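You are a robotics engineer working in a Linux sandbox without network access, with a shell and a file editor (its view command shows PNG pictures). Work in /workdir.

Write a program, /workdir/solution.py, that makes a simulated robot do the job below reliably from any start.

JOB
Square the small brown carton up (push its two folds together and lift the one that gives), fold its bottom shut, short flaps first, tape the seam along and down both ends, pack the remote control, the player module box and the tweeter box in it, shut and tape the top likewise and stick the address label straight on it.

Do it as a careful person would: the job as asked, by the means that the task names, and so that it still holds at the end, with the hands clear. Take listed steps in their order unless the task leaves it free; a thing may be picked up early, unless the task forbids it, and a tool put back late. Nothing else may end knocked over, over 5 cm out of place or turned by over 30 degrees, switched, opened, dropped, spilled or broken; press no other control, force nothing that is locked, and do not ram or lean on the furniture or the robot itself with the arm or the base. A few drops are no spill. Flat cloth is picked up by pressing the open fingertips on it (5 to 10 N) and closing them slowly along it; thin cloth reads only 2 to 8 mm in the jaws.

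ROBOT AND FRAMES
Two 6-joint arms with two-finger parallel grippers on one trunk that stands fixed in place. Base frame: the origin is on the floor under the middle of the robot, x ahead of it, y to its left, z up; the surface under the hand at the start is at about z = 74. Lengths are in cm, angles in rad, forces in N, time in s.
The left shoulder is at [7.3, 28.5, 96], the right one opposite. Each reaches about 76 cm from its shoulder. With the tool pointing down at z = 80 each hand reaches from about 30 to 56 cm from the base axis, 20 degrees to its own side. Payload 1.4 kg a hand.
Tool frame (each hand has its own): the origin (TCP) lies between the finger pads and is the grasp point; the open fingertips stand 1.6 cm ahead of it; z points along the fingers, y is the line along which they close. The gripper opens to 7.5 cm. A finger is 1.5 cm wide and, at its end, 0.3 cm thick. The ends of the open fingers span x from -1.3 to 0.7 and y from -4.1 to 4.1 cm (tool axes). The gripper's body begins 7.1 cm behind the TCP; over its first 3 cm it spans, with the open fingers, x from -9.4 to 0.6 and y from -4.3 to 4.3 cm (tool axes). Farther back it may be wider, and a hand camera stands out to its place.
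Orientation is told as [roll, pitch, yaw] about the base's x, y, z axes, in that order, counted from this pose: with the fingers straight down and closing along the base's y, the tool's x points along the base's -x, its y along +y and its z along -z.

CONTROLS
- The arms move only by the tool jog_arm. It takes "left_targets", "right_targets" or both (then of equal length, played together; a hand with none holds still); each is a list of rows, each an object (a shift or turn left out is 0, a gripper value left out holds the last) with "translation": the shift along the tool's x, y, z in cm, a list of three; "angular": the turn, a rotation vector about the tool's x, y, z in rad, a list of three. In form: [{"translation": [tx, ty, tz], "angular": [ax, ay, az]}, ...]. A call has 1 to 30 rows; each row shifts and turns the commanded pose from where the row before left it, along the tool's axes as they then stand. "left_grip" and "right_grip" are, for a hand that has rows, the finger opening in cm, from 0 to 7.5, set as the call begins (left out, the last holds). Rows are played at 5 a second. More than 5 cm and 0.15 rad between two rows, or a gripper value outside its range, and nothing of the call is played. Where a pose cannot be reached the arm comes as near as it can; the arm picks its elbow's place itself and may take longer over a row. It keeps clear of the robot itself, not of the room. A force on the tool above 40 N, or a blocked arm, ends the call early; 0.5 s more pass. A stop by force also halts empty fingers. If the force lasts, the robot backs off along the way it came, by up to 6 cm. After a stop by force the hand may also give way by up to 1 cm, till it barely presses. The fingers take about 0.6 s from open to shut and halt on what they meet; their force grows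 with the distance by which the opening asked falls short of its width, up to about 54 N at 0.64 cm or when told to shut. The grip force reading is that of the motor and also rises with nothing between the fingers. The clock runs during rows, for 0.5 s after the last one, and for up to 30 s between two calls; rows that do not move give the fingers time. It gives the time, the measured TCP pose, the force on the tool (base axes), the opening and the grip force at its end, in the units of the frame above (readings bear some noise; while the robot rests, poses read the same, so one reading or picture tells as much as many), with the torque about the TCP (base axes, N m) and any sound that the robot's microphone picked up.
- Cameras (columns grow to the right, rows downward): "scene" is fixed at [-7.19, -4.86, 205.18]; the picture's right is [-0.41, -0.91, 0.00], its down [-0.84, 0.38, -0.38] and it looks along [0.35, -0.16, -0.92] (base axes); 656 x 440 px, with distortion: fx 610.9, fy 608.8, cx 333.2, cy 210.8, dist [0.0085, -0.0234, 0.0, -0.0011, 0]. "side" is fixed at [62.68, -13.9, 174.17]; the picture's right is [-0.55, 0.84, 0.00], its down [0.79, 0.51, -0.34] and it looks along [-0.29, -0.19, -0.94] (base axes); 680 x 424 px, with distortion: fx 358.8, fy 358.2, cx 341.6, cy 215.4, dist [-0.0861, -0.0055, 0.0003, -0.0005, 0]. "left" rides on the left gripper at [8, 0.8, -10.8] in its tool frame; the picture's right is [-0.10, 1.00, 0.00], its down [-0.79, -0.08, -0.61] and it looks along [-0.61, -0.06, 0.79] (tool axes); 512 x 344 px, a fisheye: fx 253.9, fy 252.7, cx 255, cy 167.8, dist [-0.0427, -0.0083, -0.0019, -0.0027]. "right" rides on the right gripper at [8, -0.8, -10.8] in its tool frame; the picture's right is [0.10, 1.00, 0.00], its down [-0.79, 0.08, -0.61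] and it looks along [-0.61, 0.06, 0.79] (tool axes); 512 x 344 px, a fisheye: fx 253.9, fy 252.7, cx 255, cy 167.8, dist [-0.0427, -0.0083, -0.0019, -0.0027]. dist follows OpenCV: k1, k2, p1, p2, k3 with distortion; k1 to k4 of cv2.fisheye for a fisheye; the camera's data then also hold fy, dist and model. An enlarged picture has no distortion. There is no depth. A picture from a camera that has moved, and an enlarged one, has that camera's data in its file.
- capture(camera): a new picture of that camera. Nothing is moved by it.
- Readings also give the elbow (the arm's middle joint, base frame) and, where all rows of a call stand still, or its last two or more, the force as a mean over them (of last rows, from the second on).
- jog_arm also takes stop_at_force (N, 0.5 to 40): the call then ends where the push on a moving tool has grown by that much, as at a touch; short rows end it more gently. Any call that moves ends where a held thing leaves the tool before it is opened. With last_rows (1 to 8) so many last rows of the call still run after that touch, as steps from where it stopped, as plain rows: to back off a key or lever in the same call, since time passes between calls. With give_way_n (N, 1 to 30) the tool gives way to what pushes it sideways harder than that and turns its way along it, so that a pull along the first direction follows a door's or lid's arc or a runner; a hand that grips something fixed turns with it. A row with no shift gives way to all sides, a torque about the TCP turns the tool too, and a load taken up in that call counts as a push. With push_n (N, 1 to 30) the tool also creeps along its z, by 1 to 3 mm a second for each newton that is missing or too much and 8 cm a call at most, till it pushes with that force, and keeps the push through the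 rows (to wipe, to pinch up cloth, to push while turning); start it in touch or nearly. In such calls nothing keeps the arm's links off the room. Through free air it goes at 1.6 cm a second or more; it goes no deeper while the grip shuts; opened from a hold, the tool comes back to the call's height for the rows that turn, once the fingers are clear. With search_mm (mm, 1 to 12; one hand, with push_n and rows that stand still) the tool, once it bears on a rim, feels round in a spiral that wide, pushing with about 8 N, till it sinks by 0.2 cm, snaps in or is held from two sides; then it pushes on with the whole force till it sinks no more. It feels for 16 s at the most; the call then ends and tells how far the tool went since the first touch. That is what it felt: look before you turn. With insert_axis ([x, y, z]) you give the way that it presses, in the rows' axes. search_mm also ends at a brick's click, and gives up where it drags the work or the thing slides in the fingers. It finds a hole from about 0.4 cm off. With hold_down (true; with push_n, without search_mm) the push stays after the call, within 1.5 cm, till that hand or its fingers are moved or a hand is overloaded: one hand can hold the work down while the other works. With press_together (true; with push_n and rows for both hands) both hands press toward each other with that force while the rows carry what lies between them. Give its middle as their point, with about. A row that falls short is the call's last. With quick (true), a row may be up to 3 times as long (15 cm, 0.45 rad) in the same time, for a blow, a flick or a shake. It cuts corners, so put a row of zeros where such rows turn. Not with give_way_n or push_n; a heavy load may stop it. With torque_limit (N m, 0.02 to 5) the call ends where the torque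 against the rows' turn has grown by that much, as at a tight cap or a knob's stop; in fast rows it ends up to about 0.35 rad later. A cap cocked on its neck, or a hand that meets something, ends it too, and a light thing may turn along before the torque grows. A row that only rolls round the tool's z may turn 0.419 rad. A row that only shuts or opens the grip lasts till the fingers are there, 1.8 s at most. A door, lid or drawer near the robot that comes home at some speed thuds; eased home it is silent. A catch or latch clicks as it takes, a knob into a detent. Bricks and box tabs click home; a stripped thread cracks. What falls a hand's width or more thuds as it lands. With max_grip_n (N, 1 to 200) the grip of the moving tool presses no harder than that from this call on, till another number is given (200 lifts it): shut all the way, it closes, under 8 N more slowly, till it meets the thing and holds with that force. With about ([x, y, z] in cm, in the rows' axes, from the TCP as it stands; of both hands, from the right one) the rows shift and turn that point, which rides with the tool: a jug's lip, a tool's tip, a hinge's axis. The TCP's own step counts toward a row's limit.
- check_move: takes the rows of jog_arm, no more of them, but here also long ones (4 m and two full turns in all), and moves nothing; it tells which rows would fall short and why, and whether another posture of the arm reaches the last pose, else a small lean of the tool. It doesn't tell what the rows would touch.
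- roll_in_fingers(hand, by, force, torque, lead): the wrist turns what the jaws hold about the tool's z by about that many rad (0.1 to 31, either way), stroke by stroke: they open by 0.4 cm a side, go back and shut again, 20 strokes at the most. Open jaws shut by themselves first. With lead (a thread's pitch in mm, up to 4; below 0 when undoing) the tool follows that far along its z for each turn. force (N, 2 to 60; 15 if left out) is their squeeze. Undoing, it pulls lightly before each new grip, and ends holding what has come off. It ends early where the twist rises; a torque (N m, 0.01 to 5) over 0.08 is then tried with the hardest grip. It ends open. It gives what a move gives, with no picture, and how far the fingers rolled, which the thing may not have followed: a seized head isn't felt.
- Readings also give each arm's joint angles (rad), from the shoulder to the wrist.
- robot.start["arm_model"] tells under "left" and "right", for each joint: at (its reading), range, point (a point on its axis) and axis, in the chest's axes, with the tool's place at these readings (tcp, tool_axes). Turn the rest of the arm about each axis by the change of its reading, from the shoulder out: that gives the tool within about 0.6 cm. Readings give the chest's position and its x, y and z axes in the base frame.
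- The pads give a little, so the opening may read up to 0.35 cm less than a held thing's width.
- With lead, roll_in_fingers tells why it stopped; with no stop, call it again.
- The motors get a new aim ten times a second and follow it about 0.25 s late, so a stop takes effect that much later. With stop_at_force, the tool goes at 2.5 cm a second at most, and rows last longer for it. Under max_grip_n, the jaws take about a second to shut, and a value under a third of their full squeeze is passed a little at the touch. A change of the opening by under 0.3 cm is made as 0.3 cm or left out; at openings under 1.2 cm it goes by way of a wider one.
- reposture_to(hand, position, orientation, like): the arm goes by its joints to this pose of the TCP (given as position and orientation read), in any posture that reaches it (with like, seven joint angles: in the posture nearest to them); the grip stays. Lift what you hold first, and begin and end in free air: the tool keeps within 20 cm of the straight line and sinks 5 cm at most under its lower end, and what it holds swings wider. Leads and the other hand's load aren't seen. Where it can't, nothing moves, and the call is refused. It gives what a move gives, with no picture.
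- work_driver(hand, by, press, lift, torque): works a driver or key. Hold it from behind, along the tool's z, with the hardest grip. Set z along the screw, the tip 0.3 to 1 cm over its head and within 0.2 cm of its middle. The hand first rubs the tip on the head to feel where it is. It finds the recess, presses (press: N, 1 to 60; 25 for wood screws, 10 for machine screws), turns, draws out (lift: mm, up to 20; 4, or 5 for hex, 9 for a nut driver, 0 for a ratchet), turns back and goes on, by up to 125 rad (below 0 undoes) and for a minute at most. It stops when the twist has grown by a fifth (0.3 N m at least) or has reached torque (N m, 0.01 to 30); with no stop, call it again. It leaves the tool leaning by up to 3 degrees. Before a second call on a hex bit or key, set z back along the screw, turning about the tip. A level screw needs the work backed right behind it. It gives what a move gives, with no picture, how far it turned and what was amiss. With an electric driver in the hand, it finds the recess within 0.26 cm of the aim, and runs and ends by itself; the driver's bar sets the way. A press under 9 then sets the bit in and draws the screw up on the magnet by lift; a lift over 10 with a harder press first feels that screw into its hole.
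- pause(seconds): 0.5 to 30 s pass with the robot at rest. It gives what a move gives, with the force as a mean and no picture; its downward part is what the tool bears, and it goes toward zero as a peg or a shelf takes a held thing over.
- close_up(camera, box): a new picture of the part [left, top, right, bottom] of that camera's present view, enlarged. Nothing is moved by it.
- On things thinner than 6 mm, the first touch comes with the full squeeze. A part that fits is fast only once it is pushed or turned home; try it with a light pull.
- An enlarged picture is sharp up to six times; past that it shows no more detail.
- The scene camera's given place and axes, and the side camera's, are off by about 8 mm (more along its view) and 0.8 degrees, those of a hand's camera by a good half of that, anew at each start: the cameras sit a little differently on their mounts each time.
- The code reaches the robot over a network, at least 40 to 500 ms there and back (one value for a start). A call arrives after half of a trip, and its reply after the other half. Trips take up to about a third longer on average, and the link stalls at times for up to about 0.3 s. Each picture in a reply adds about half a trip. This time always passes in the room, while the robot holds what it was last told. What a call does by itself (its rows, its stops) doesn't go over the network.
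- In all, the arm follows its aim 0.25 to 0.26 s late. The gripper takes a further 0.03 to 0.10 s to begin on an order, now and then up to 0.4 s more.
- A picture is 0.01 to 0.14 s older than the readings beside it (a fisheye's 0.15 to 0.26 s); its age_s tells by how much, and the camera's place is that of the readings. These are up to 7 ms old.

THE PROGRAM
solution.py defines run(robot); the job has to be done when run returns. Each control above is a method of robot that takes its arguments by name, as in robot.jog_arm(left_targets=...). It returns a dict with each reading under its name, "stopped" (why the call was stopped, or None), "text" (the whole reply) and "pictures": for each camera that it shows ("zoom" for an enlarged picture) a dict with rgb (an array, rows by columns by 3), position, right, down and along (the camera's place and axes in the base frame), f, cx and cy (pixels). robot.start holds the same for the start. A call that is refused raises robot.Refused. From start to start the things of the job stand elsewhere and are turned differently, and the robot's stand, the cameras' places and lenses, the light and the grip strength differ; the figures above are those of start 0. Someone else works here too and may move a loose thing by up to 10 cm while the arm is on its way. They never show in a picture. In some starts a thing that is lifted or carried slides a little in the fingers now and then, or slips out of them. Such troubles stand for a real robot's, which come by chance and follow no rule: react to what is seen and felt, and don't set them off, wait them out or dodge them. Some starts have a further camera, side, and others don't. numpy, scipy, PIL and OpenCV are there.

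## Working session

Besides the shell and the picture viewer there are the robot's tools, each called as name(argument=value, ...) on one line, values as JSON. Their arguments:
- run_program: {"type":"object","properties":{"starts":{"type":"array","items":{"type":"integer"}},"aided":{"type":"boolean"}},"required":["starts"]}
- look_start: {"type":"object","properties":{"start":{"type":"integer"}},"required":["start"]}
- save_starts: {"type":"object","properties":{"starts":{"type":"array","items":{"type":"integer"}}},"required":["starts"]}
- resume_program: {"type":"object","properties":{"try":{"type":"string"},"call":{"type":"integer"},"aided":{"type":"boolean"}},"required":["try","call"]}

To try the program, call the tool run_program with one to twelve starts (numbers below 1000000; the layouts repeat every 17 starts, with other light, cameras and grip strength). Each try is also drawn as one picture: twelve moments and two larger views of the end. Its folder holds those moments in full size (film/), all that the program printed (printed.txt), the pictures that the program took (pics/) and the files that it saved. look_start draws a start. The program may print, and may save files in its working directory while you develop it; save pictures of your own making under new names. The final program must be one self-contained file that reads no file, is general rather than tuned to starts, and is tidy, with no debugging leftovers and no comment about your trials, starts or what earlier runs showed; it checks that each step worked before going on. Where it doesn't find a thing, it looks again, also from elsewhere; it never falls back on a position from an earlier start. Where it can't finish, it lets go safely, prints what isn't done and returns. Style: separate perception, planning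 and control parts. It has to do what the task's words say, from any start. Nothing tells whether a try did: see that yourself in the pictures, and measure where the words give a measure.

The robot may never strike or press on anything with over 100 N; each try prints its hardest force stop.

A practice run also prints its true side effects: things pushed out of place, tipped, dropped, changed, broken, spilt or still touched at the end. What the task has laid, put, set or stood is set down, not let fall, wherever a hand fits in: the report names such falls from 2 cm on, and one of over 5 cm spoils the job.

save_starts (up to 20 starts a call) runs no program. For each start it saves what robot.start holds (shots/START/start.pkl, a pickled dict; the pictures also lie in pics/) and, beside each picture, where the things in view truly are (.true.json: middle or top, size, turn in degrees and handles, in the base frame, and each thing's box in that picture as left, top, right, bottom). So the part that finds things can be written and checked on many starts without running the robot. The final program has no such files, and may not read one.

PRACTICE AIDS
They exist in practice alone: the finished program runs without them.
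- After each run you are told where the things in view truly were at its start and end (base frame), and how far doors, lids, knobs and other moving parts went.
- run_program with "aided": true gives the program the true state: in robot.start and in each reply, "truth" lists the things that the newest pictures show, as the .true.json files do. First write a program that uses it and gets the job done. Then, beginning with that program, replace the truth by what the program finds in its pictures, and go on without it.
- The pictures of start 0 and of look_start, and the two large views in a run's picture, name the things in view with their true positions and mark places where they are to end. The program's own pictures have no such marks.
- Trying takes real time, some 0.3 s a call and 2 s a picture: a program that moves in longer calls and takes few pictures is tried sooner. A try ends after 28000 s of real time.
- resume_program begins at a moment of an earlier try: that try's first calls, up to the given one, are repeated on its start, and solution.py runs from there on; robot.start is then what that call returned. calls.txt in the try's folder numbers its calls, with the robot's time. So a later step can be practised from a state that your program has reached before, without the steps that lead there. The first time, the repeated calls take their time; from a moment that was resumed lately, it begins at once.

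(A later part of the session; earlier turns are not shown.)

```bash
cd /workdir; for s in 58 66; do echo "#### $s"; cut -c1-130 runs/073_start$s/log.txt | egrep -v " (fit |held|done|lineup|displace)" | uniq -f1 | head -50; done
```

```text
#### 58
0 == survey t=0 cpu=1
29 see tape * [0.9 -0.4 0.1]
29 == room t=39 cpu=10
31 siding twee l [33 -6] [42 15] 0s
52 siding remo l [49 -17] [69 -9] 1s
52 tight room remot lift -0.44 l:obst:set_down4@11
67 tight room remot leave -0.17 l:reach:ready0@0
68 TROUBLE a move was stopped go_to:2474 travel:2531 follow:2293 _play:2371 _jog:2385 _give_up:2401
75 see remot rL moved9 rest0 [0.9 -9.2 75.8]
75 siding remo r [48 -24] [69 -18] 0s
80 see remot [1 -8.9 76]
85 see remot [1.4 -9 76.1]
103 see remot r moved3 [0.2 -0.2 -0.6]
126 == square t=207 cpu=74
185 == up1 t=288 cpu=81
216 == seal1 t=351 cpu=100
225 see tape [1.1 -0.2 -0.3]
230 see tape [0.8 -0.6 -0.1]
239 see tape [1.3 -5.6 14.5]
349 see tape [0.9 -5.4 14.1]
354 see tape [0.9 -5.3 13.5]
393 == about1 t=582 cpu=124
395 see tape r [1.9 -5.5 12.3]
433 == seal2 t=639 cpu=132
435 see tape r [1.8 -4.9 14.8]
446 see tape [2.1 -4.7 13.8]
463 see tape [1.3 -4.9 14]
469 see tape [1.2 -4.9 13.5]
507 == up2 t=748 cpu=140
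509 see tape r [2.2 -4.9 12.1]
540 == pack1 t=800 cpu=144
542 see tape r [2.5 -4.7 12.6]
554 siding remo r [66 -18] [35 0] 0s
559 see remot moved9 [-5.7 6.4 14.7]
559 TROUBLE the hands have no room at the remote control pack:3150 set_aside:2726 pick_up:2686 approach:2449
565 see tape r [2 -4.3 15.2]
565 see remot r [-5.6 6.5 14.8]
572 see remot [-5.6 6.3 14.5]
576 see remot [-6.2 5.6 14.2]
576 siding remo r [59 -12] [41 2] 1s
576 tight pack1 remot lift -0.72 r:obst:lower1@0
581 see remot [-6.9 6.4 15.1]
592 see tape r [2 -4.3 15.2]
592 see remot r moved10 [-0 -0.5 1.9]
596 see remot L moved11 rest1 [-4.2 -10.7 -67.1]
596 tight pack1 remot lift -0.84 r:obst:lower1@3
601 see remot moved11 [-1.2 0.4 -3.6]
606 see remot moved6 [-5 5 14.4]
606 tight pack1 remot lift -1.08 r:obst:lower1@0
611 see remot [-5.2 5.1 14.5]
#### 66
0 == survey t=0 cpu=1
29 == room t=30 cpu=9
31 siding play l [30 -4] [42 9] 0s
49 siding twee r [42 -5] [57 -30] 0s
70 siding remo r [37 -14] [57 -42] 0s
151 == square t=192 cpu=58
258 tight square carto lift -1.28 r:self:pinch3@30
264 TEXT right: row 4 (row 4: meets the robot's body; short by 0.4 cm and 0.0 rad)
265 TEXT right: row 1 (row 1: meets the robot's body; short by 0.4 cm and 0.017 rad)
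273 TEXT right: row 1 (row 1: meets the robot's body; short by 0.3 cm and 0.017 rad)
274 TEXT right: row 1 (row 1: meets the robot's body; short by 0.4 cm and 0.017 rad)
291 TEXT right: row 1 (row 1: meets the robot's body; short by 0.3 cm and 0.017 rad)
292 TEXT right: row 1 (row 1: meets the robot's body; short by 0.4 cm and 0.017 rad)
297 TEXT right: row 1 (row 1: meets the robot's body; short by 0.3 cm and 0.017 rad)
302 TEXT right: row 3 (row 3: meets the robot's body; short by 0.4 cm and 0.017 rad)
303 TEXT right: row 1 (row 1: meets the robot's body; short by 0.4 cm and 0.017 rad)
305 TEXT right: row 1 (row 1: meets the robot's body; short by 0.5 cm and 0.017 rad)
307 TEXT right: row 1 (row 1: meets the robot's body; short by 0.4 cm and 0.017 rad)
308 TEXT right: row 1 (row 1: meets the robot's body; short by 0.5 cm and 0.017 rad)
309 TEXT right: row 1 (row 1: meets the robot's body; short by 0.4 cm and 0.017 rad)
320 TEXT right: row 1 (row 1: meets the robot's body; short by 0.5 cm and 0.017 rad)
321 TEXT right: row 1 (row 1: meets the robot's body; short by 0.4 cm and 0.017 rad)
349 TEXT right: row 1 (row 1: meets the robot's body; short by 0.5 cm and 0.017 rad)
350 TEXT right: row 1 (row 1: meets the robot's body; short by 0.4 cm and 0.017 rad)
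374 TEXT right: row 1 (row 1: meets the robot's body; short by 0.5 cm and 0.017 rad)
375 TEXT right: row 1 (row 1: meets the robot's body; short by 0.4 cm and 0.017 rad)
376 TEXT right: row 1 (row 1: meets the robot's body; short by 0.5 cm and 0.017 rad)
378 TEXT right: row 1 (row 1: meets the robot's body; short by 0.4 cm and 0.017 rad)
386 TEXT right: row 1 (row 1: meets the robot's body; short by 0.5 cm and 0.017 rad)
392 TEXT right: row 1 (row 1: meets the robot's body; short by 0.4 cm and 0.017 rad)
393 TEXT right: row 1 (row 1: meets the robot's body; short by 0.5 cm and 0.017 rad)
414 TEXT right: row 1 (row 1: meets the robot's body; short by 0.6 cm and 0.017 rad)
415 TEXT right: row 1 (row 1: meets the robot's body; short by 0.5 cm and 0.017 rad)
422 TEXT right: row 1 (row 1: meets the robot's body; short by 0.4 cm and 0.017 rad)
423 TEXT right: row 1 (row 1: meets the robot's body; short by 0.5 cm and 0.017 rad)
425 TEXT right: row 1 (row 1: meets the robot's body; short by 0.4 cm and 0.017 rad)
427 TEXT right: row 1 (row 1: meets the robot's body; short by 0.5 cm and 0.017 rad)
429 TEXT right: row 1 (row 1: meets the robot's body; short by 0.4 cm and 0.017 rad)
430 TEXT right: row 1 (row 1: meets the robot's body; short by 0.5 cm and 0.017 rad)
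442 TEXT right: row 1 (row 1: meets the robot's body; short by 0.4 cm and 0.017 rad)
443 TEXT right: row 1 (row 1: meets the robot's body; short by 0.5 cm and 0.017 rad)
445 TEXT right: row 1 (row 1: meets the robot's body; short by 0.4 cm and 0.017 rad)
464 TEXT right: row 1 (row 1: meets the robot's body; short by 0.5 cm and 0.017 rad)
465 TEXT right: row 1 (row 1: meets the robot's body; short by 0.4 cm and 0.017 rad)
507 TEXT right: row 1 (row 1: meets the robot's body; short by 0.3 cm and 0.017 rad)
508 TEXT right: row 1 (row 1: meets the robot's body; short by 0.4 cm and 0.017 rad)
509 TEXT right: row 1 (row 1: meets the robot's body; short by 0.3 cm and 0.017 rad)
510 TEXT right: row 1 (row 1: meets the robot's body; short by 0.4 cm and 0.017 rad)
548 TEXT right: row 1 (row 1: meets the robot's body; short by 0.3 cm and 0.017 rad)
550 TEXT right: row 1 (row 1: meets the robot's body; short by 0.4 cm and 0.017 rad)
```

```bash
cd /workdir && sed -n 1,181p src/g3_carton.py
```

```text
# =============================================================================
# The job: squaring the carton up and turning it
# =============================================================================

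FLAP_GRIP, CREASE_GRIP = 20, 30


def drag(work, stages):
    """Friction holds the hands back, so they go on by as much as they fall short."""
    work.play(stages, press=.25, drag=.4)
    for hand in stages['drag']:
        displace(stages, hand, at(work.arms.miss(hand) * [-.8, -.8, 0]))
    work.arms.move({hand: aims[-1:] for hand, aims in stages['drag'].items()}, .4)
    work.play(stages, leave=.6)


def make_room(work):
    """Choose where to work, move aside the goods that lie there, and slide the flat carton into reach."""
    world = work.world
    work.spot, work.bed = work_spot(work.calibration, world)
    goal = squaring_spot(work.calibration, world, work.spot)
    zone, moved = squaring_zone(world.carton, goal) + work_zone(work.spot), []
    room = work.room(squeezing(world.carton.placed(goal)), 'carton', *GOODS)
    for attempt in range(10):
        crowding = in_the_way(world, zone, moved)
        apart, turned = distance(world.carton.foot, goal)
        if crowding:
            moved.append(min(crowding, key=lambda name: norm(origin(world.places[name]) - SHOULDER[LEFT])))
            set_aside(work, moved[-1], zone)
            continue
        if apart < 2.5 and turned < .12 and (attempt > 6 or work.room(squeezing(world.carton), 'carton', *GOODS) > min(room - .6, .3)):
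            return
        halfway = at(origin(blend(world.carton.foot, goal, .6))) @ attitude(world.carton.foot)
        stages = work.approach('carton', lambda carton: dragging(carton, goal), lambda carton: dragging(carton, halfway, [RIGHT]))
        work.review()
        if not in_the_way(world, zone, moved):
            drag(work, stages)
            world.carton = world.carton.placed(goal if LEFT in stages['drag'] else halfway)
            work.look('carton')
    raise Trouble('the flat carton does not come to its place')


def square_up(work):
    world = work.world

    def sheared(shear):
        return replace(world.carton, shear=shear).placed(lower_wall(world.carton) @ shift(WIDTH / 2 * np.cos(shear)))

    for attempt in range(10):
        if abs(world.carton.shear - QUARTER) < .06:
            return
        if world.carton.shear < .3:
            if work.room(squeezing(world.carton), 'carton', *GOODS) < -1:
                make_room(work)
            stages = work.approach('carton', partial(squeezing, higher=(0, .12, -.12)[attempt % 3]))
            work.foresee(sheared(.5), sheared(FLAT))
            work.play(stages, lower=.25, pinch=.15, squeeze=.5)
            if attempt:
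                work.play(stages, strain=.5)
            work.play(stages, lift=.25, leave=.4)
        else:
            stages = work.approach('carton', bending)
            work.foresee(sheared(1.5), sheared(1), world.carton)
            work.play(stages, lower=.5, push=.35, clear=.8, bend=.35)
            time.sleep(3)
            work.play(stages, leave=.35)
        work.judge()
    raise Trouble('the carton does not stay square')


def pinch_flaps(work, force, *hands):
    if not .15 < work.arms.shut(force, *hands) < 1:
        raise Trouble('the jaws miss a flap')


def raise_up(work):
    """Turn the lying carton by a quarter onto the work spot."""
    bring(work, raising_spot(work.calibration, work.world, work.spot))
    stages = work.approach('carton', *(partial(raising, goal=work.spot, hand=hand) for hand in HANDS))
    hand, = stages['reach']
    work.foresee(work.world.carton.rolled().placed(work.spot), work.world.carton)
    work.play(stages, reach=.5)
    pinch_flaps(work, FLAP_GRIP, hand)
    work.play(stages, swing=.6)
    work.arms.grip({hand: 1.6})
    work.play(stages, settle=.3)
    work.arms.grip({hand: 4.5})
    work.play(stages, leave=.6)
    work.judge()


def lay_down(work):
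    """Turn the upright carton by a quarter."""
    stages = work.approach('carton', partial(tipping, goal=work.bed))
    work.foresee(work.world.carton.rolled().placed(work.bed), work.world.carton)
    work.play(stages, pinch=.3, swing=.5, lower=.3, leave=.4)
    work.judge()


def stand_up(work):
    """Turn the carton by quarters, its near side going up, until it stands with an open mouth on top."""
    world = work.world
    for _ in range(6):
        if not world.carton.upright:
            raise_up(work)
        elif world.carton.flaps[NEAR] > NEARLY_SHUT:
            lay_down(work)
        else:
            return
    raise Trouble('the carton does not stand up')


def true_up(work):
    """Make the upright tube square again, since handling lets it spring back."""
    world = work.world
    for _ in range(3):
        if work.room(truing(world.carton, work.spot), 'carton') < 0:
            centre(work)
        stages = work.approach('carton', partial(truing, goal=work.spot))
        work.foresee(replace(world.carton, shear=QUARTER).placed(work.spot), world.carton)
        work.play(stages, lower=.6)
        pinch_flaps(work, FLAP_GRIP, *HANDS)
        work.play(stages, twist=.3)
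        work.arms.grip(dict.fromkeys(HANDS, 3))
        work.play(stages, leave=.7)
        work.judge()
        if abs(world.carton.shear - QUARTER) < .07:
            return
    raise Trouble('the carton does not stand square')


def spread(work, flaps):
    """Straighten two opposite flaps, if one leans into the mouth."""
    world = work.world
    for _ in range(3):
        if max(world.carton.flaps[flap] for flap in flaps) > .15:
            stages = work.approach('carton', partial(spreading, flaps=flaps), partial(spreading, flaps=flaps[::-1]))
            work.foresee(world.carton.folded(dict.fromkeys(flaps, 0)), world.carton)
            work.play(stages, lower=.4)
            work.arms.push(stages['bend'], 2.5)
            work.play(stages, leave=.5)
            world.carton = read_flaps(world, work.judge())


def slide(work, goal, *plans, enough=1.):
    stages, carton = work.approach('carton', *plans, enough=enough), work.world.carton
    work.foresee(*map(carton.placed, blend(carton.foot, goal, [1, .67, .33, 0])))
    work.play(stages, pinch=.4, slide=.45, leave=.6)
    work.judge()


def bring(work, goal):
    """Slide the carton to a place, in as many strokes as it takes."""
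    for _ in range(4):
        carton = work.world.carton
        apart, turned = distance(carton.foot, goal)
        if apart < 2.5 and turned < .12:
            return
        way, room = swerving(carton, goal, work.world.obstacles('carton', *GOODS))
        slide(work, goal, *(partial(sliding, goal=way[end], quarters=quarters, via=way[1:end:2]) for end in (11, 7, 5, 3)
                            for quarters in ((0, 1, -1) if carton.upright and turned > .5 else (0,))), enough=min(room - 1, 1))


def centre(work):
    bring(work, work.spot)


def turn_about(work):
    """Turn the shut carton end for end, in strokes."""
    world = work.world
    for _ in range(7):
        turned = wrap(world.carton.yaw - heading(work.spot) - QUARTER) + QUARTER
        strokes = [stroke for stroke in HALF_TURN if stroke[0] > turned + .3]
        if not strokes:
            world.carton = replace(world.carton, yaw=wrap(world.carton.yaw + np.pi))
            return
        goal = work.spot @ turn(Z, strokes[0][0])
        slide(work, goal, partial(sliding, goal=goal, quarters=strokes[0][1]))
    raise Trouble('the carton does not turn')
```

```bash
cd /workdir && cut -c1-130 runs/073_start58/log.txt | egrep -v " (fit |held|done|lineup|displace)" | uniq -f1 | tail -n +46 | egrep -v "see tape" | head -40; grep -n "def log_see\|'see'\|see " dev/harness.py | head; cat runs/073_start58/printed.txt | tail -3 | cut -c1-300
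```

```text
596 tight pack1 remot lift -0.84 r:obst:lower1@3
601 see remot moved11 [-1.2 0.4 -3.6]
606 see remot moved6 [-5 5 14.4]
606 tight pack1 remot lift -1.08 r:obst:lower1@0
611 see remot [-5.2 5.1 14.5]
616 see remot [-5.4 4.8 15.2]
617 TEXT the right forearm leant on something, up to 4 N
618 TEXT the right forearm leant on something, up to 5 N
623 see remot r [-4.9 5.3 14.5]
627 see remot L moved8 rest0 [0 -0.4 0.8]
632 see remot moved9 [-5.7 6.6 14.8]
632 TROUBLE the hands have no room at the remote control pack:3150 set_aside:2726 pick_up:2686 approach:2449
638 see remot r [-5.6 6.6 14.8]
645 see remot [-5.5 6.3 14.4]
649 see remot [-5.5 6.3 14.2]
649 TROUBLE there is no place with enough room pack:3150 set_aside:2725 siding:2118 best_place:1996
655 see remot r [-5.6 6.5 14.8]
662 see remot [-5.5 6.2 14.3]
666 see remot [-5.5 6.2 14.2]
666 TROUBLE there is no place with enough room pack:3150 set_aside:2725 siding:2118 best_place:1996
668 TEXT right: row 3 (row 3: joint 4 at its end (1 is at the shoulder); short by 0.6 cm and 0.035 rad)
673 see remot r [-5.7 6.4 14.7]
677 judge 0.44 0.46 [0 0 0]
681 see remot [-5 7.2 14.9]
685 see remot [-5.6 6.6 14.8]
685 TROUBLE there is no place with enough room pack:3150 set_aside:2725 siding:2118 best_place:1996
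689 TEXT right: row 2 (row 2: joint 4 at its end (1 is at the shoulder); short by 1.2 cm and 0.0 rad)
691 see remot r [-5.7 6.6 14.5]
699 see remot [-5.6 6.6 14.8]
703 see remot [-5.6 6.5 14.8]
703 TROUBLE there is no place with enough room pack:3150 set_aside:2725 siding:2118 best_place:1996
703 FAIL RuntimeError dev patience persist:3254
703 == fail t=927 cpu=171
67:        if (not ok and within and not rev) or (ok and (norm(e[:2])>(1.5 if rev else .8) or abs(e[2])>(12 if rev else 5) or G.verbose or moved or lost)): log('see',name[:5],'r'*rev+'L'*lost+'*'*(within>99)+(f' moved{distance(old,world.places[name])[0]:.0f}' if moved else '')+(f' rest{rest_of(name,world.places[name])}' if ok and lost else ''),e)
```

View /workdir/runs/073_start58/film.png

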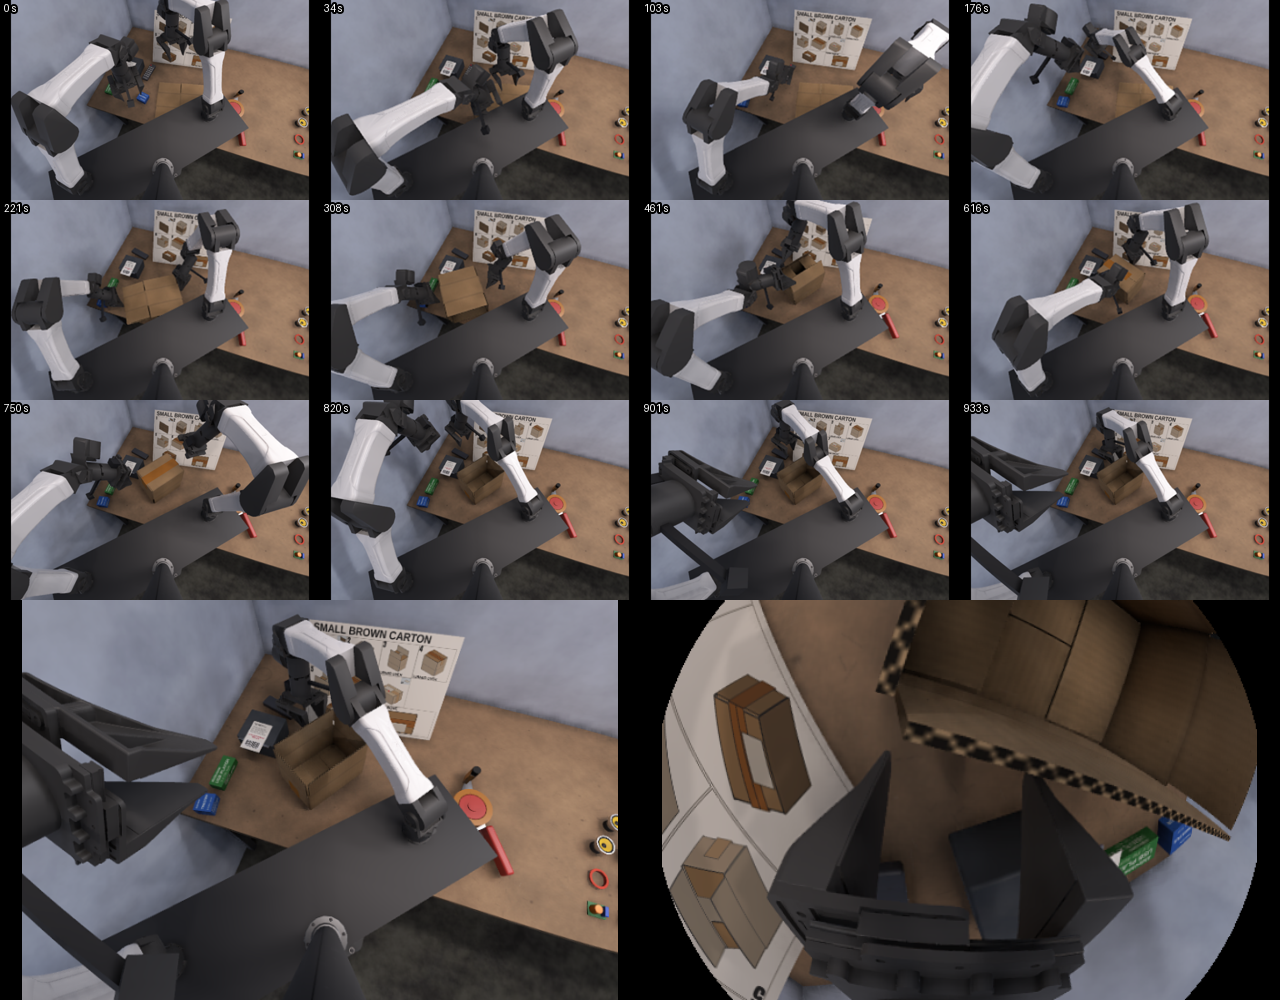

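```bash
cd /workdir && cat src/c2_search.py; sed -n 1,135p src/c5_things.py; sed -n 25,69p src/c4_eyes.py
```

```text
# =============================================================================
# Perception: searching the table for things by their colours and shapes
# =============================================================================

MAP_X, MAP_Y = span(-20, 100, 1), span(-100, 60, 1)
MAP = vec(MAP_X[:, None], MAP_Y, TABLE_Z)


class Overview:
    """Pictures merged into maps of 1 cm cells, as seen from straight above."""

    def __init__(self, pictures, obstacles=Boxes()):
        self.pictures, self.obstacles = pictures, obstacles
        self.layers = {}

    def layer(self, height):
        """Each picture's colours at a height above the table, and where it shows any."""
        if height not in self.layers:
            points = MAP + height * Z
            self.layers[height] = (np.array([pick(p.colours, p.project(points)) for p in self.pictures]),
                                   np.array([p.shows(points, self.obstacles) for p in self.pictures]))
        return self.layers[height]

    def evidence(self, kind, height):
        """From -1 to 1: whether this colour is seen at this height; 0 where nothing is seen."""
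        colours, shown = self.layer(height)
        return np.float32(((2 * likeness(colours, kind) - 1) * shown).sum(0) / (shown.sum(0) + .2))

    def match(self, pattern, yaws, allowed=True):
        """Where a pattern fits best, as x, y and yaw, and how well, from -1 to 1.

        A pattern is a list of patches: colour, height, points in the plane, weight.
        """
        maps = [self.evidence(kind, height) for kind, height, _, _ in pattern]
        reach = int(max(norm(points).max() for _, _, points, _ in pattern)) + 1
        scores = np.zeros((len(yaws),) + MAP.shape[:2], np.float32)
        for score, yaw in zip(scores, yaws):
            for evidence, (_, _, points, weight) in zip(maps, pattern):
                kernel = np.zeros((2 * reach + 1,) * 2, np.float32)
                cells = np.rint(rotate(turn(Z, yaw), points)).astype(int) + reach
                np.add.at(kernel, (cells[:, 0], cells[:, 1]), weight / len(points))
                score += cv2.filter2D(evidence, -1, kernel, borderType=cv2.BORDER_CONSTANT)
        scores = np.where(allowed, scores / sum(abs(patch[3]) for patch in pattern), -1)
        turned, row, column = peak(scores)
        return np.array([MAP_X[row], MAP_Y[column], yaws[turned]]), scores.max()

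    def table(self):
        """The table's near left corner, with x along its near edge, and its depth."""
        colours, shown = self.layer(0)
        brown = ndimage.binary_opening(((likeness(colours, 'brown') > .5) & shown).any(0), np.ones((3, 3)))
        votes = np.where(brown, 1., -.8 * shown.any(0)).ravel()
        best = -np.inf, None, None
        for yaw in np.radians(span(-165, -60, 1.5)):
            along, deep = np.rint(rotate(turn(Z, -yaw), MAP)).reshape(-1, 3).T[:2].astype(int) + 150
            cells = np.bincount(along * 300 + deep, votes, 300 * 300).reshape(300, 300)
            sums = cells[::-1].cumsum(0)[::-1].cumsum(1)
            gains = sums - np.minimum.accumulate(sums, 1)
            left, back = peak(gains)
            if gains.max() > best[0]:
                front = np.argmin(sums[left, :back + 1])
                best = gains.max(), on_table(0, 0, yaw) @ shift(left - 150.5, front - 149.5), back - front
        return best[1:]


def patch(length, width, middle=vec()):
    """Points that fill a rectangle."""
    return vec(*grid(span(.25, length - .25, .5) - length / 2, span(.25, width - .25, .5) - width / 2)) + middle


def rim(length, width, middle=vec(), breadth=2.):
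    """Points that surround a rectangle."""
    points = patch(length + 2 * breadth, width + 2 * breadth)
    return points[np.any(np.abs(points[:, :2]) > [length / 2 + .3, width / 2 + .3], 1)] + middle


def ring(inner, outer, middle):
    points = patch(2 * outer, 2 * outer)
    return points[(norm(points) > inner) & (norm(points) < outer)] + middle * [1, 1, 0]


def goods_pattern(colour, length, width, height):
    return [(colour, round(height), patch(length, width), 1), (colour, round(height), rim(length, width), -1)]


def carton_pattern(carton):
    if carton.shear < .2:
        return [('card', 1, patch(34, 23.6), 1), ('card', 1, rim(34, 23.6, breadth=3), -.7)]
    points = apply(inverse(carton.foot), carton.boxes().rim_points())
    (length, width, top), middle = np.ptp(points, axis=0), (points.min(0) + points.max(0)) * [.5, .5, 0]
    return [('card', height, points, weight) for height in (1, round(top / 2), round(top) - 1)
            for points, weight in ((patch(length - 2, width - 2, middle), 1), (rim(length + 2, width + 2, middle, 3), -1))]


def gun_pattern(rest):
    """The red handle with nothing red beside it, the roller, and what faces up: the red hub, the side plate or the roll."""
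    pose, handle, hub = RESTS[GUN][rest] @ GUN_LYING, vec(span(-14.5, -6, .5), HANDLE_Y, -.55), ring(0, HUB_RADIUS - .3, HUB)
    aside, plate, roll = 3.5 * pose[1, :3], patch(10, 4, vec(1, -.5, -2.7)), ring(4.2, 5.2, HUB)
    parts = [('red', handle, 1.2), ('red', np.concatenate([handle + aside, handle - aside, handle[:4] - 3.5 * X]), -.6),
             ('brown', ROLLER + vec(*grid([-1, 0], [0], [-1, 0, 1])), -.4)]
    parts += {HUB_UP: [('red', hub + HUB * Z, 1.1), ('red', roll + HUB * Z, -.4)],
              HUB_DOWN: [('red', hub[hub[:, 1] > 2.6] - HUB * Z, .5), ('brown', plate, -.5), ('tape', plate, -.5)],
              }.get(rest, [('tape', roll[apply(pose, roll)[:, 2] > 7], 1.5)])
    return [(kind, height, apply(pose, points[level]) * [1, 1, 0], weight * level.mean()) for kind, points, weight in parts
            for height in range(1, 16, 2) if (level := apply(pose, points)[:, 2] // 2 == height // 2).any()]


LABEL_PATTERN = [('white', LABEL_Z, patch(*LABEL[:2]), 1), ('white', LABEL_Z, rim(*LABEL[:2]), -.5),
                 ('dark', LABEL_Z, np.concatenate([patch(10, 2, vec(3.5, 4.5)), patch(10, 2, vec(3.5, -4.5)),
                                                   patch(3, 7, vec(7))]), 1)]
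LEAFLET_PATTERN = ([('white', z, patch(42, 1, vec(0, z * np.tan(LEAFLET_LEAN))), .5) for z in (1, 12, 24)]
                   + [('white', z, np.concatenate([patch(3, 1, vec(x, z * np.tan(LEAFLET_LEAN))) for x in (-23, 23)]), -.1)
                      for z in (1, 12, 24)]
                   + [('brown', 0, patch(42, 2, vec(0, -2)), .4)])


# =============================================================================
# Perception: recognising the things
# =============================================================================

def gun_shape(pose):
    """The red parts of the gun: its hub and its handle."""
    hub = Boxes(pose @ at(HUB) @ turn(Z, np.arange(6) * np.pi / 6), [[2 * HUB_RADIUS, 1.9, .1]] * 6)
    return hub + Boxes(pose @ shift(-8.95, HANDLE_Y, -.55), [12.9, HANDLE_WIDTH, 2.8])


def screens(name, foot):
    """The parts of a thing that hide its coloured ones: the roll and the side plate of a fallen gun."""
    if name != GUN or rest_of(name, foot) == HUB_UP:
        return Boxes()
    return Boxes(foot @ GUN_LYING @ at([[3.7, .8, -.3], [2, -.6, -2.7]]), [[9, 9, 4.6], [14, 6, .2]])


# For each thing: its pattern in each way of resting, its colour, and its boxes of that colour as a function of its place.
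LOOKS = {'leaflet': ([LEAFLET_PATTERN], 'white', lambda foot: standing(foot @ turn(X, -LEAFLET_LEAN), LEAFLET)),
         GUN: (list(map(gun_pattern, range(4))), 'red', lambda foot: gun_shape(foot @ GUN_LYING)),
         'label': ([LABEL_PATTERN], 'white', lambda foot: standing(foot @ shift(z=LABEL_Z), LABEL)),
         **{name: ([goods_pattern(colour, *sides) for sides in (size, size[[0, 2, 1]])], colour, partial(standing, size=size))
            for name, (size, colour) in GOODS.items()}}
NEARBY, ANYWHERE = 14., np.inf


def find_table(world, pictures):
    """Find the table with the walls along it, and roughly the leaflet that stands at its back."""
    world.table, world.depth = Overview(pictures).table()
    along, deep, _ = np.moveaxis(apply(inverse(world.table), MAP), -1, 0)
    place, score = Overview(pictures).match(LEAFLET_PATTERN, heading(world.table) + span(-.25, .25, .05),
                                            (deep > 25) & (deep < 56) & (along > 20))
    if score > .15:
        world.places['leaflet'] = on_table(*place)
        world.table, world.depth = Overview(pictures, bulk('leaflet', world.places['leaflet'])).table()


def find_clutter(world, pictures):
    """Boxes over whatever else lies on the table."""
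    obstacles = world.obstacles()
    odd = (Overview(pictures, obstacles).evidence('brown', 1) < -.4) & (world.inset(MAP) > 4) & ((obstacles + TRUNK).gap(MAP) > 8)
    cells = [(MAP[rows, columns][0, 0], MAP[rows, columns][-1, -1])
             for rows, columns in ndimage.find_objects(ndimage.label(ndimage.binary_opening(odd, np.ones((2, 2))))[0])]
    return Boxes([at((low + high) / 2 + 2 * Z) for low, high in cells], [high - low + [2, 2, 4] for low, high in cells])


def search(world, name, patterns, yaws, pictures, within):
    """The number of the pattern that fits best within a distance of a thing's last place, and its place there or None."""
    obstacles = world.obstacles(name)
    overview, allowed = Overview(pictures, obstacles), (world.inset(MAP) > 1) & (obstacles.gap(MAP + Z) > (-2 if name == GUN else .3))
    if within < ANYWHERE:
        allowed &= norm((MAP - origin(world.place(name)))[..., :2]) < within
    places, scores = zip(*(overview.match(pattern, yaws, allowed) for pattern in patterns))
    return np.argmax(scores), on_table(*places[np.argmax(scores)]) if max(scores) > {'carton': .2, GUN: .45}.get(name, .33) else None


def recognise(world, name, pictures, calibration, within=0.):
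    """Find a thing at its last place or within a distance of that, and note where it is. Tells whether it was found."""
    if name == 'carton':
        carton, estimate = find_carton(world, [world.carton], pictures, calibration)
        if within == ANYWHERE or within and estimate.support < .4:
            carton, estimate = find_carton(world, [world.carton], pictures, calibration, within)
        if estimate.support > .35:
            world.carton, calibration.errors = carton, estimate.errors
        return estimate.support > .35
    support = .35
    for guess, doubt in guesses(world, name, pictures, within):
        place, estimate = fit_thing(world, name, guess, doubt, pictures, calibration)
        if estimate.support > support:
            found, support = (place, estimate.errors), estimate.support + .1
        if support > .65:
            break
    if support > .35:
        world.places[name], calibration.errors = found
        world.lost.discard(name)
    return support > .35


def guesses(world, name, pictures, within):
    """Where a thing may be, each with the doubt about it. One that has been lost sight of may also have tumbled."""
    last, lost = world.places.get(name, np.eye(4)), name in world.lost
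    if name in world.places and not lost:
        yield last, 1.3
    if within:
        rests = range(len(RESTS[name])) if lost else [rest_of(name, last)]
        yaws = heading(last) + (np.arange(-12, 12) if name in GOODS else np.arange(48)) * np.pi / 24
        number, place = search(world, name, [LOOKS[name][0][rest] for rest in rests], yaws, pictures, within)
        if place is not None:
            yield place @ RESTS[name][rests[number]], 2


def fit_thing(world, name, guess, doubt, pictures, calibration):
    """A thing's place as its outline in the pictures shows it, near a guess, and the estimate of that."""
    (_, colour, shape), rest = LOOKS[name], RESTS[name][rest_of(name, guess)]
    prior = Estimate.guess(calibration, planar(footing(name, guess)), [doubt, doubt, doubt / 9])
    estimate = fit(Model(lambda *place: shape(on_table(*place) @ rest), colour), pictures, prior, world.obstacles(name) + screens(name, guess))
    return on_table(*estimate.values) @ rest, estimate


def find_carton(world, states, pictures, calibration, within=0.):
    """The best fit to the pictures among these states of the carton, at their places or within a distance of its last one."""
    def best(fits):
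        return max(fits, key=lambda found: found[1].support)

    def from_afar(carton):
        return fit_carton(world, fit_carton(world, carton, pictures, calibration, 3)[0], pictures, calibration)

    if not within:
        near = best(fit_carton(world, state, pictures, calibration) for state in states)
        return near if near[1].support > .48 else best([near, *map(from_afar, states)])
    trials = list(states)
    for state in states:
        flat = state.shear < .2
        yaws = state.yaw + (span(-1.2, 1.2, .05) if flat else span(-.7, .7, .1))
        guess = search(world, 'carton', [carton_pattern(state)], yaws, pictures, within)[1]
        if guess is not None:
            trials += [replace(state.placed(guess), yaw=yaw) for yaw in [heading(guess), *([] if flat else state.yaw + span(-.35, .35, .35))]]
    return best(map(from_afar, trials))


def fit_carton(world, carton, pictures, calibration, doubt=1.3):
    """The carton as the pictures show it, near what is expected, and the estimate of its place, shear and flaps."""
    def varied(x, y, yaw, shear, *flaps):
        return replace(carton, x=x, y=y, yaw=yaw, shear=shear, flaps=flaps)

    flat = carton.shear < .1
    doubts = [doubt, doubt, doubt / 14, .005 if flat else .02 if max(carton.flaps) > 1.4 else .1]
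    doubts += [.003 if flat else .015 + .12 * abs(np.sin(2 * angle)) for angle in carton.flaps]
    prior = Estimate.guess(calibration, [*planar(carton.foot), carton.shear, *carton.flaps], doubts)
    estimate = fit(Model(lambda *values: varied(*values).boxes(), 'card', 0 if flat else .3), pictures, prior, world.obstacles('carton'))
    return varied(*estimate.values), estimate


            half = radius * whole.focal / norm(point - origin(whole.pose))
            box = np.clip(whole.project(point) + [-half, half], 0, whole.valid.shape[::-1]).astype(int)
            if np.min(box[1] - box[0]) >= 20:
                pictures.append(self._picture(camera, self.robot.close_up(camera=camera, box=box.ravel().tolist())['pictures']['zoom']))
        return pictures

    def watch(self, point, radius):
        """Pictures of a point from the hands' cameras that face it, and from the fixed ones."""
        facing = [hand for hand in HANDS if unit(apply(inverse(self.arms.pose(hand)), point) - Calibration.LENS) @ GAZE > .55]
        return self.take(*facing) + self.zoom(point, radius)

    def _picture(self, camera, data):
        return Picture(camera, data, self.arms, self.calibration)


class World:
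    """Where the things were last seen, which of them are in a hand, and which have been lost sight of."""

    def __init__(self):
        self.table = self.depth = self.carton = None
        self.places, self.held, self.lost, self.clutter = {}, set(), set(), Boxes()

    def place(self, name):
        return self.carton.foot if name == 'carton' else self.places[name]

    def goods(self):
        """The goods that lie on the table."""
        return [name for name in GOODS if name in self.places and name not in self.held | self.lost]

    def walls(self):
        return Boxes(self.table @ at([[-10, 0, 50], [0, self.depth + 10, 50]]), [[20, 400, 200], [400, 20, 200]])

    def inset(self, points):
        """How far points are from the table's edges, negative beyond them."""
        along, deep, _ = np.moveaxis(apply(inverse(self.table), points), -1, 0)
        return np.minimum(along, np.minimum(deep, self.depth - deep))

    def obstacles(self, *without):
        boxes = self.walls() + self.clutter
        if self.carton and 'carton' not in without:
            boxes += self.carton.boxes()
        for name, place in self.places.items():
            if name not in {*without, *self.held, *self.lost - {GUN}}:
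                boxes += bulk(name, place)
        return boxes
```

```bash
cd /workdir && cat dev/thing.py; sed -n 552,560p runs/073_start58/calls.txt | cut -c1-110; grep -n "def likeness" -B22 -A12 src/c1_pictures.py; grep -n "def bulk" -A22 src/b_models.py; grep -n "def shows" -A14 src/c1_pictures.py
```

```text
"""thing.py run name a b [carton]: true track of a thing, when it changes"""
import sys; sys.path.insert(0,'/workdir/dev')
from data import *
np.set_printoptions(precision=1,suppress=True)
run,name,a,b=sys.argv[1],sys.argv[2],int(sys.argv[3]),int(sys.argv[4]); last=None; T=dict(stream(f'/workdir/runs/{run}/truth.pkl')); A={}
for n,step,cmd,aims,r,loads,hs in stream(f'/workdir/runs/{run}/hist.pkl'):
    A.update(T[n]); t=[v for k,v in T[n].items() if name in k]
    if not t or not a<=n<=b: continue
    v=np.r_[t[0]['centre'],t[0].get('yaw',t[0].get('now',0))]; ex=''
    if len(sys.argv)>5:
        c=true_carton(A,-1.6); v[:3]=apply(inverse(c.foot),v[:3]); v[3]-=np.degrees(c.yaw); ex=np.degrees(c.flaps[:4]).round()
    if last is None or norm((v-last)*[1,1,1,.1])>.25: print(n,*[h[0]+':'+getattr(aims[h],'name','') for h in hs],v,ex); last=v
552 807.4 s capture
553 807.6 s close_up
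554 807.9 s close_up
555 812.6 s jog_arm
556 813.0 s capture
557 813.2 s capture
558 813.5 s close_up
559 813.7 s close_up
560 815.1 s jog_arm
57-    return np.median(colours[alike], 0) if alike.any() else np.float32([.43, .09, 4.6])
58-
59-
60-def peak(values):
61-    return np.unravel_index(np.argmax(values), values.shape)
62-
63-
64-# The least and the greatest warmth, yellowness and lightness, counted from the table's.
65-COLOURS = {'table': ((-.14, -.045, -1), (.1, .03, .7)),
66-           'card': ((-.03, .03, -1.3), (.26, .13, .8)),
67-           'brown': ((-.14, -.045, -1.3), (.26, .13, .8)),
68-           'tape': ((.24, .04, -1.3), (1.5, .5, 1)),
69-           'white': ((-.52, -.15, .3), (-.22, -.02, 2)),
70-           'dark': ((-.7, -.2, -2), (-.28, -.04, .1)),
71-           'grey': ((-.58, -.18, -1.6), (-.25, -.04, .45)),
72-           'green': ((-.9, .08, -1.5), (-.15, .9, .8)),
73-           'blue': ((-2.5, -.7, -1.5), (-.85, -.15, .5)),
74-           'red': ((.03, -.7, -1.2), (1.8, -.14, .8))}
75-# How much colder card looks the deeper it is in the shade.
76-SHADE = np.float32([.08, .035, 0])
77-
78-
79:def likeness(colours, kind):
80-    """From 0 to 1: how well colours fit a kind."""
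81-    low, high = np.float32(COLOURS[kind])
82-    if kind == 'card':
83-        colours = colours - SHADE * np.minimum(colours[..., 2:], 0)
84-    return np.clip((np.minimum(colours - low, high - colours) / np.float32([.08, .03, .2])).min(-1) + .5, 0, 1)
85-
86-
87-class Picture:
88-    """A picture with its camera, and with the state that the arms were in."""
89-
90-    def __init__(self, camera, data, arms, calibration):
91-        self.camera = camera
303:def bulk(name, foot):
304-    """The room that a thing takes up on the table."""
305-    if name == 'leaflet':
306-        sides = foot @ shift(y=[0, 19.3]) @ turn(X, [-LEAFLET_LEAN, .27])
307-        return Boxes(sides @ shift(z=LEAFLET[2] / 2), [LEAFLET + 2] * 2) + standing(foot @ shift(y=9.6), vec(42, 18, 1))
308-    if name == 'label':
309-        return standing(foot @ shift(FEEDER_AHEAD), FEEDER) + standing(foot @ shift(z=LABEL_Z), LABEL)
310-    if name == GUN:
311-        return standing(foot @ shift(6.6), vec(17.5, 12.5, 5.8)) + standing(foot @ shift(-8, HANDLE_Y), vec(15, 2.4, 4.5))
312-    return standing(foot, GOODS[name][0])
141:    def shows(self, points, obstacles=Boxes()):
142-        """Which points are in the picture and not hidden by the robot or the obstacles."""
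143-        shown = pick(self.valid, self.project(points)) > 0
144-        eye, points = origin(self.pose), points[shown]
145-        centres, radii = np.float32(self.balls[:, :3] - eye), np.float32(self.balls[:, 3])
146-        along = np.float32(unit(points - eye)) @ centres.T
147-        behind_arm = (along > np.sqrt(norm(centres) ** 2 - radii ** 2)) & (along < np.float32(norm(points - eye))[:, None])
148-        shown[shown] = ~behind_arm.any(1) & ~(obstacles + TRUNK).hide(eye, points)
149-        return shown
150-
151-
152-def pick(image, pixels):
153-    """The nearest pixels' values; outside the image, those of its border."""
154-    columns = np.clip(pixels[..., 0] + .5, 0, image.shape[1] - 1).astype(np.int32)
155-    return image[np.clip(pixels[..., 1] + .5, 0, image.shape[0] - 1).astype(np.int32), columns]
```

```bash
cd /workdir && sed -n 60,198p src/c3_fit.py
```

```text
            for faces in product((one, -one), (two, -two)):
                corner = sum(faces) * size / 2
                if ((seen_from - corner) @ faces[0] > 0) != ((seen_from - corner) @ faces[1] > 0):
                    out = (seen_from - corner) @ one * two - (seen_from - corner) @ two * one
                    found += [(number, corner + along * size[axis] * ((step + .5) / count - .5), out * (out @ sum(faces)), along)
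                              for step in range(count)]
    numbers, places, outward, along = map(np.array, zip(*found))
    return numbers, places, rotate(boxes.poses[numbers], unit(outward)), rotate(boxes.poses[numbers], along)


class Outline:
    """Points of a thing's outline in a picture, each with the likeliest edges on a line across it."""

    def __init__(self, picture, model, boxes, obstacles):
        self.picture, self.colour = picture, model.colour
        eye = origin(picture.pose)
        numbers, places, outward, along = contours(boxes, eye)
        points = apply(boxes.poses[numbers], places)
        outer = ~boxes.hide(eye, eye + 3 * (points + .04 * outward - eye)) & ~boxes.hide(eye, eye + 3 * (points + .7 * outward - eye))
        weights = np.where(outer, 1., model.inner_edges)
        used = (weights > 0) & picture.shows(points + .04 * outward + .05 * unit(eye - points), obstacles + boxes)
        self.numbers, self.places, self.outer, self.weights = numbers[used], places[used], outer[used], weights[used]
        self.pixels = picture.project(points[used])
        self.normals = unit(picture.project((points + .1 * along)[used]) - self.pixels)[:, ::-1] * [1, -1]
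        self.normals *= np.sign((self.normals * (picture.project((points + .1 * outward)[used]) - self.pixels)).sum(1))[:, None]

    def offsets(self, cameras, poses):
        """How far out, in pixels, the points come to lie for other poses of the camera or of the boxes."""
        points = apply((self.picture.pose @ inverse(cameras))[..., None, :, :], apply(poses[..., self.numbers, :, :], self.places))
        return ((self.picture.project(points) - self.pixels) * self.normals).sum(-1)

    def edges(self, reach):
        """The offsets and the strengths of the three best edges within reach of each point."""
        lines = self.pixels[:, None] + np.arange(-reach - 4, reach + 5)[:, None] * self.normals[:, None]
        aside = self.normals[:, None, ::-1] * [2, -2]
        colours = sum(cv2.remap(self.picture.colours, np.float32(lines + side * aside), None, cv2.INTER_LINEAR)
                      for side in (-1, 0, 1)) / 3
        step = norm((colours[:, 2:-4] - colours[:, 4:-2]) / COLOUR_STEP)
        before, step, after = step[:, :-2], step[:, 1:-1], step[:, 2:]
        alike = likeness((colours[:, :-2] + colours[:, 1:-1] + colours[:, 2:]) / 3, self.colour)
        strengths = (alike[:, :-6] * (1 - np.where(self.outer, .85, 0)[:, None] * alike[:, 6:]) * step ** 2 / (step ** 2 + .3)
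                     * (step > np.maximum(before, after)) * pick(self.picture.valid, lines[:, 4:-4]))
        offsets = np.arange(-reach, reach + 1) + np.clip((after - before) / (4 * step - 2 * before - 2 * after + 1e-9), -.5, .5)
        best = np.argsort(-strengths, 1)[:, :3]
        return np.take_along_axis(offsets, best, 1), np.take_along_axis(strengths, best, 1) * self.weights[:, None]


def align(slopes, offsets, strengths, centre, certainty, blur):
    """The change of the unknowns that best lays the points on their edges, its certainty, and each point's support."""
    def nearest(changes, width, some=slice(None)):
        misses = offsets[some] - (changes @ slopes[some].T)[..., None]
        supports = strengths[some] * np.exp(-np.float32(misses / width) ** 2 / 2)
        best = supports.argmax(-1)[..., None]
        return np.take_along_axis(misses, best, -1)[..., 0], np.take_along_axis(supports, best, -1)[..., 0]

    def merit(changes, width, skip=1):
        strain = ((changes - centre) @ certainty * (changes - centre)).sum(1)
        return nearest(changes, width, slice(None, None, skip))[1].sum(1) * skip - .5 * strain

    changes = np.zeros((1, len(centre)))
    if blur > 3:
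        spread = np.linalg.cholesky(np.linalg.inv(certainty))
        _, effects, ways = np.linalg.svd(slopes @ spread, full_matrices=False)
        ways = ways[effects > effects[0] / 7] @ spread.T
        trials = centre + 1.2 * np.random.default_rng(0).normal(size=(1500, len(ways))) @ ways
        changes = np.vstack([changes, trials[np.argsort(-merit(trials, blur, len(slopes) // 200 + 1))[:10]]])
    for width in np.geomspace(blur, 1.5, 7):
        misses, supports = nearest(changes, width)
        weighted = np.swapaxes(slopes * supports[..., None], 1, 2) / EDGE_NOISE ** 2
        gained = certainty + weighted @ slopes
        pull = weighted @ misses[..., None] + ((centre - changes) @ certainty)[..., None]
        changes = changes + np.linalg.solve(gained, pull)[..., 0]
    best = np.argmax(merit(changes, 2.))
    return changes[best], gained[best], nearest(changes[best], 2.)[1]


def fit(model, pictures, prior, obstacles=Boxes(), start=None):
    """Improve an estimate by pictures. Without a start that is close already, search as far as its doubt goes."""
    known = len(prior.mean)
    shakes = np.concatenate([HAND_SHAKE if picture.camera in HANDS else FIXED_SHAKE for picture in pictures])
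    centre, certainty = np.r_[prior.mean, 0 * shakes], block_diag(prior.certainty, np.diag(shakes ** -2))
    unknowns = np.r_[prior.mean if start is None else start, 0 * shakes]
    for sweep in range(3):
        values, nudge = unknowns[ERRORS:known], 1e-4
        boxes = model.boxes(*values)
        nudged = np.array([model.boxes(*other).poses for other in values + nudge * np.eye(len(values))])
        found, blur = [], 2.5
        for number, picture in enumerate(pictures):
            shake = known + 6 * number + np.arange(6)
            picture.place(Calibration(unknowns[:ERRORS]), unknowns[shake])
            outline = Outline(picture, model, boxes, obstacles)
            if len(outline.pixels) < 5:
                continue
            columns = np.r_[Calibration.PART[picture.camera], shake]
            cameras = np.array([Calibration(other[:ERRORS]).camera_pose(picture) @ twist(other[shake])
                                for other in unknowns + nudge * np.eye(len(unknowns))[columns]])
            slopes = np.zeros((len(outline.pixels), len(unknowns)))
            slopes[:, columns] = outline.offsets(cameras, boxes.poses).T / nudge
            slopes[:, ERRORS:known] = outline.offsets(picture.pose, nudged).T / nudge
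            reach = 7
            if sweep == 0 and start is None:
                doubt = np.sqrt((slopes @ np.linalg.inv(certainty) * slopes).sum(1).mean())
                reach, blur = int(np.clip(3.5 * doubt, 7, 70)), max(blur, min(doubt / 3, 6))
            found.append((slopes, *outline.edges(reach), outline.outer))
        if not found:
            return replace(prior, support=0., edges=0)
        slopes, offsets, strengths, outer = map(np.concatenate, zip(*found))
        change, gained, supports = align(slopes, offsets, strengths, centre - unknowns, certainty, blur)
        unknowns = unknowns + change
    return Estimate(unknowns[:known], leading(gained, known), supports[outer].sum() / (outer.sum() + 3), outer.sum())


def dark_shape(pictures, outline):
    """By how many pixels a dark shape, the same in all pictures, lies off its expected outline, which runs clockwise."""
    shifts = np.stack(grid(span(-28, 28, .5), span(-28, 28, .5)), -1)
    points = shifts[:, None] + np.concatenate(np.linspace(outline[:-1], outline[1:], 10, axis=1))
    outward, contrast = np.repeat(unit(np.diff(outline, axis=0))[:, ::-1] * [1, -1], 10, 0), 0
    for picture in pictures:
        red = np.sqrt(cv2.GaussianBlur(np.float32(picture.rgb[..., 0]), (0, 0), 1))
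        outside, inside = (cv2.remap(red, np.float32(points + side * outward), None, cv2.INTER_LINEAR) for side in (1, -1))
        contrast += np.maximum(outside - inside, 0).sum(1)
    return shifts[np.argmax(contrast)]


def find_mount(calibration, pictures):
    """Learn how a hand's camera sits from where its pictures show the open fingers."""
    picture, hand = pictures[0], pictures[0].camera
    fingers = np.array([FINGER_OUTLINE[::-1] * [1, -1, 1], FINGER_OUTLINE])

    def expected(errors):
        trial = Calibration(errors)
        tool = trial.arm(hand).pose(picture.joints[hand])
        return picture.project(apply(picture.pose @ inverse(trial.camera_pose(picture)) @ tool, fingers))

    outlines = expected(calibration.errors)
    shifts = np.ravel([dark_shape(pictures, outline) for outline in outlines])
    slopes = np.array([(expected(errors) - outlines)[:, 2].ravel() for errors in calibration.errors + 1e-4 * np.eye(ERRORS)]) / 1e-4
    calibration.certainty = calibration.certainty + slopes @ slopes.T
    calibration.errors = calibration.surveyed = calibration.errors + np.linalg.solve(calibration.certainty, slopes @ shifts)
```

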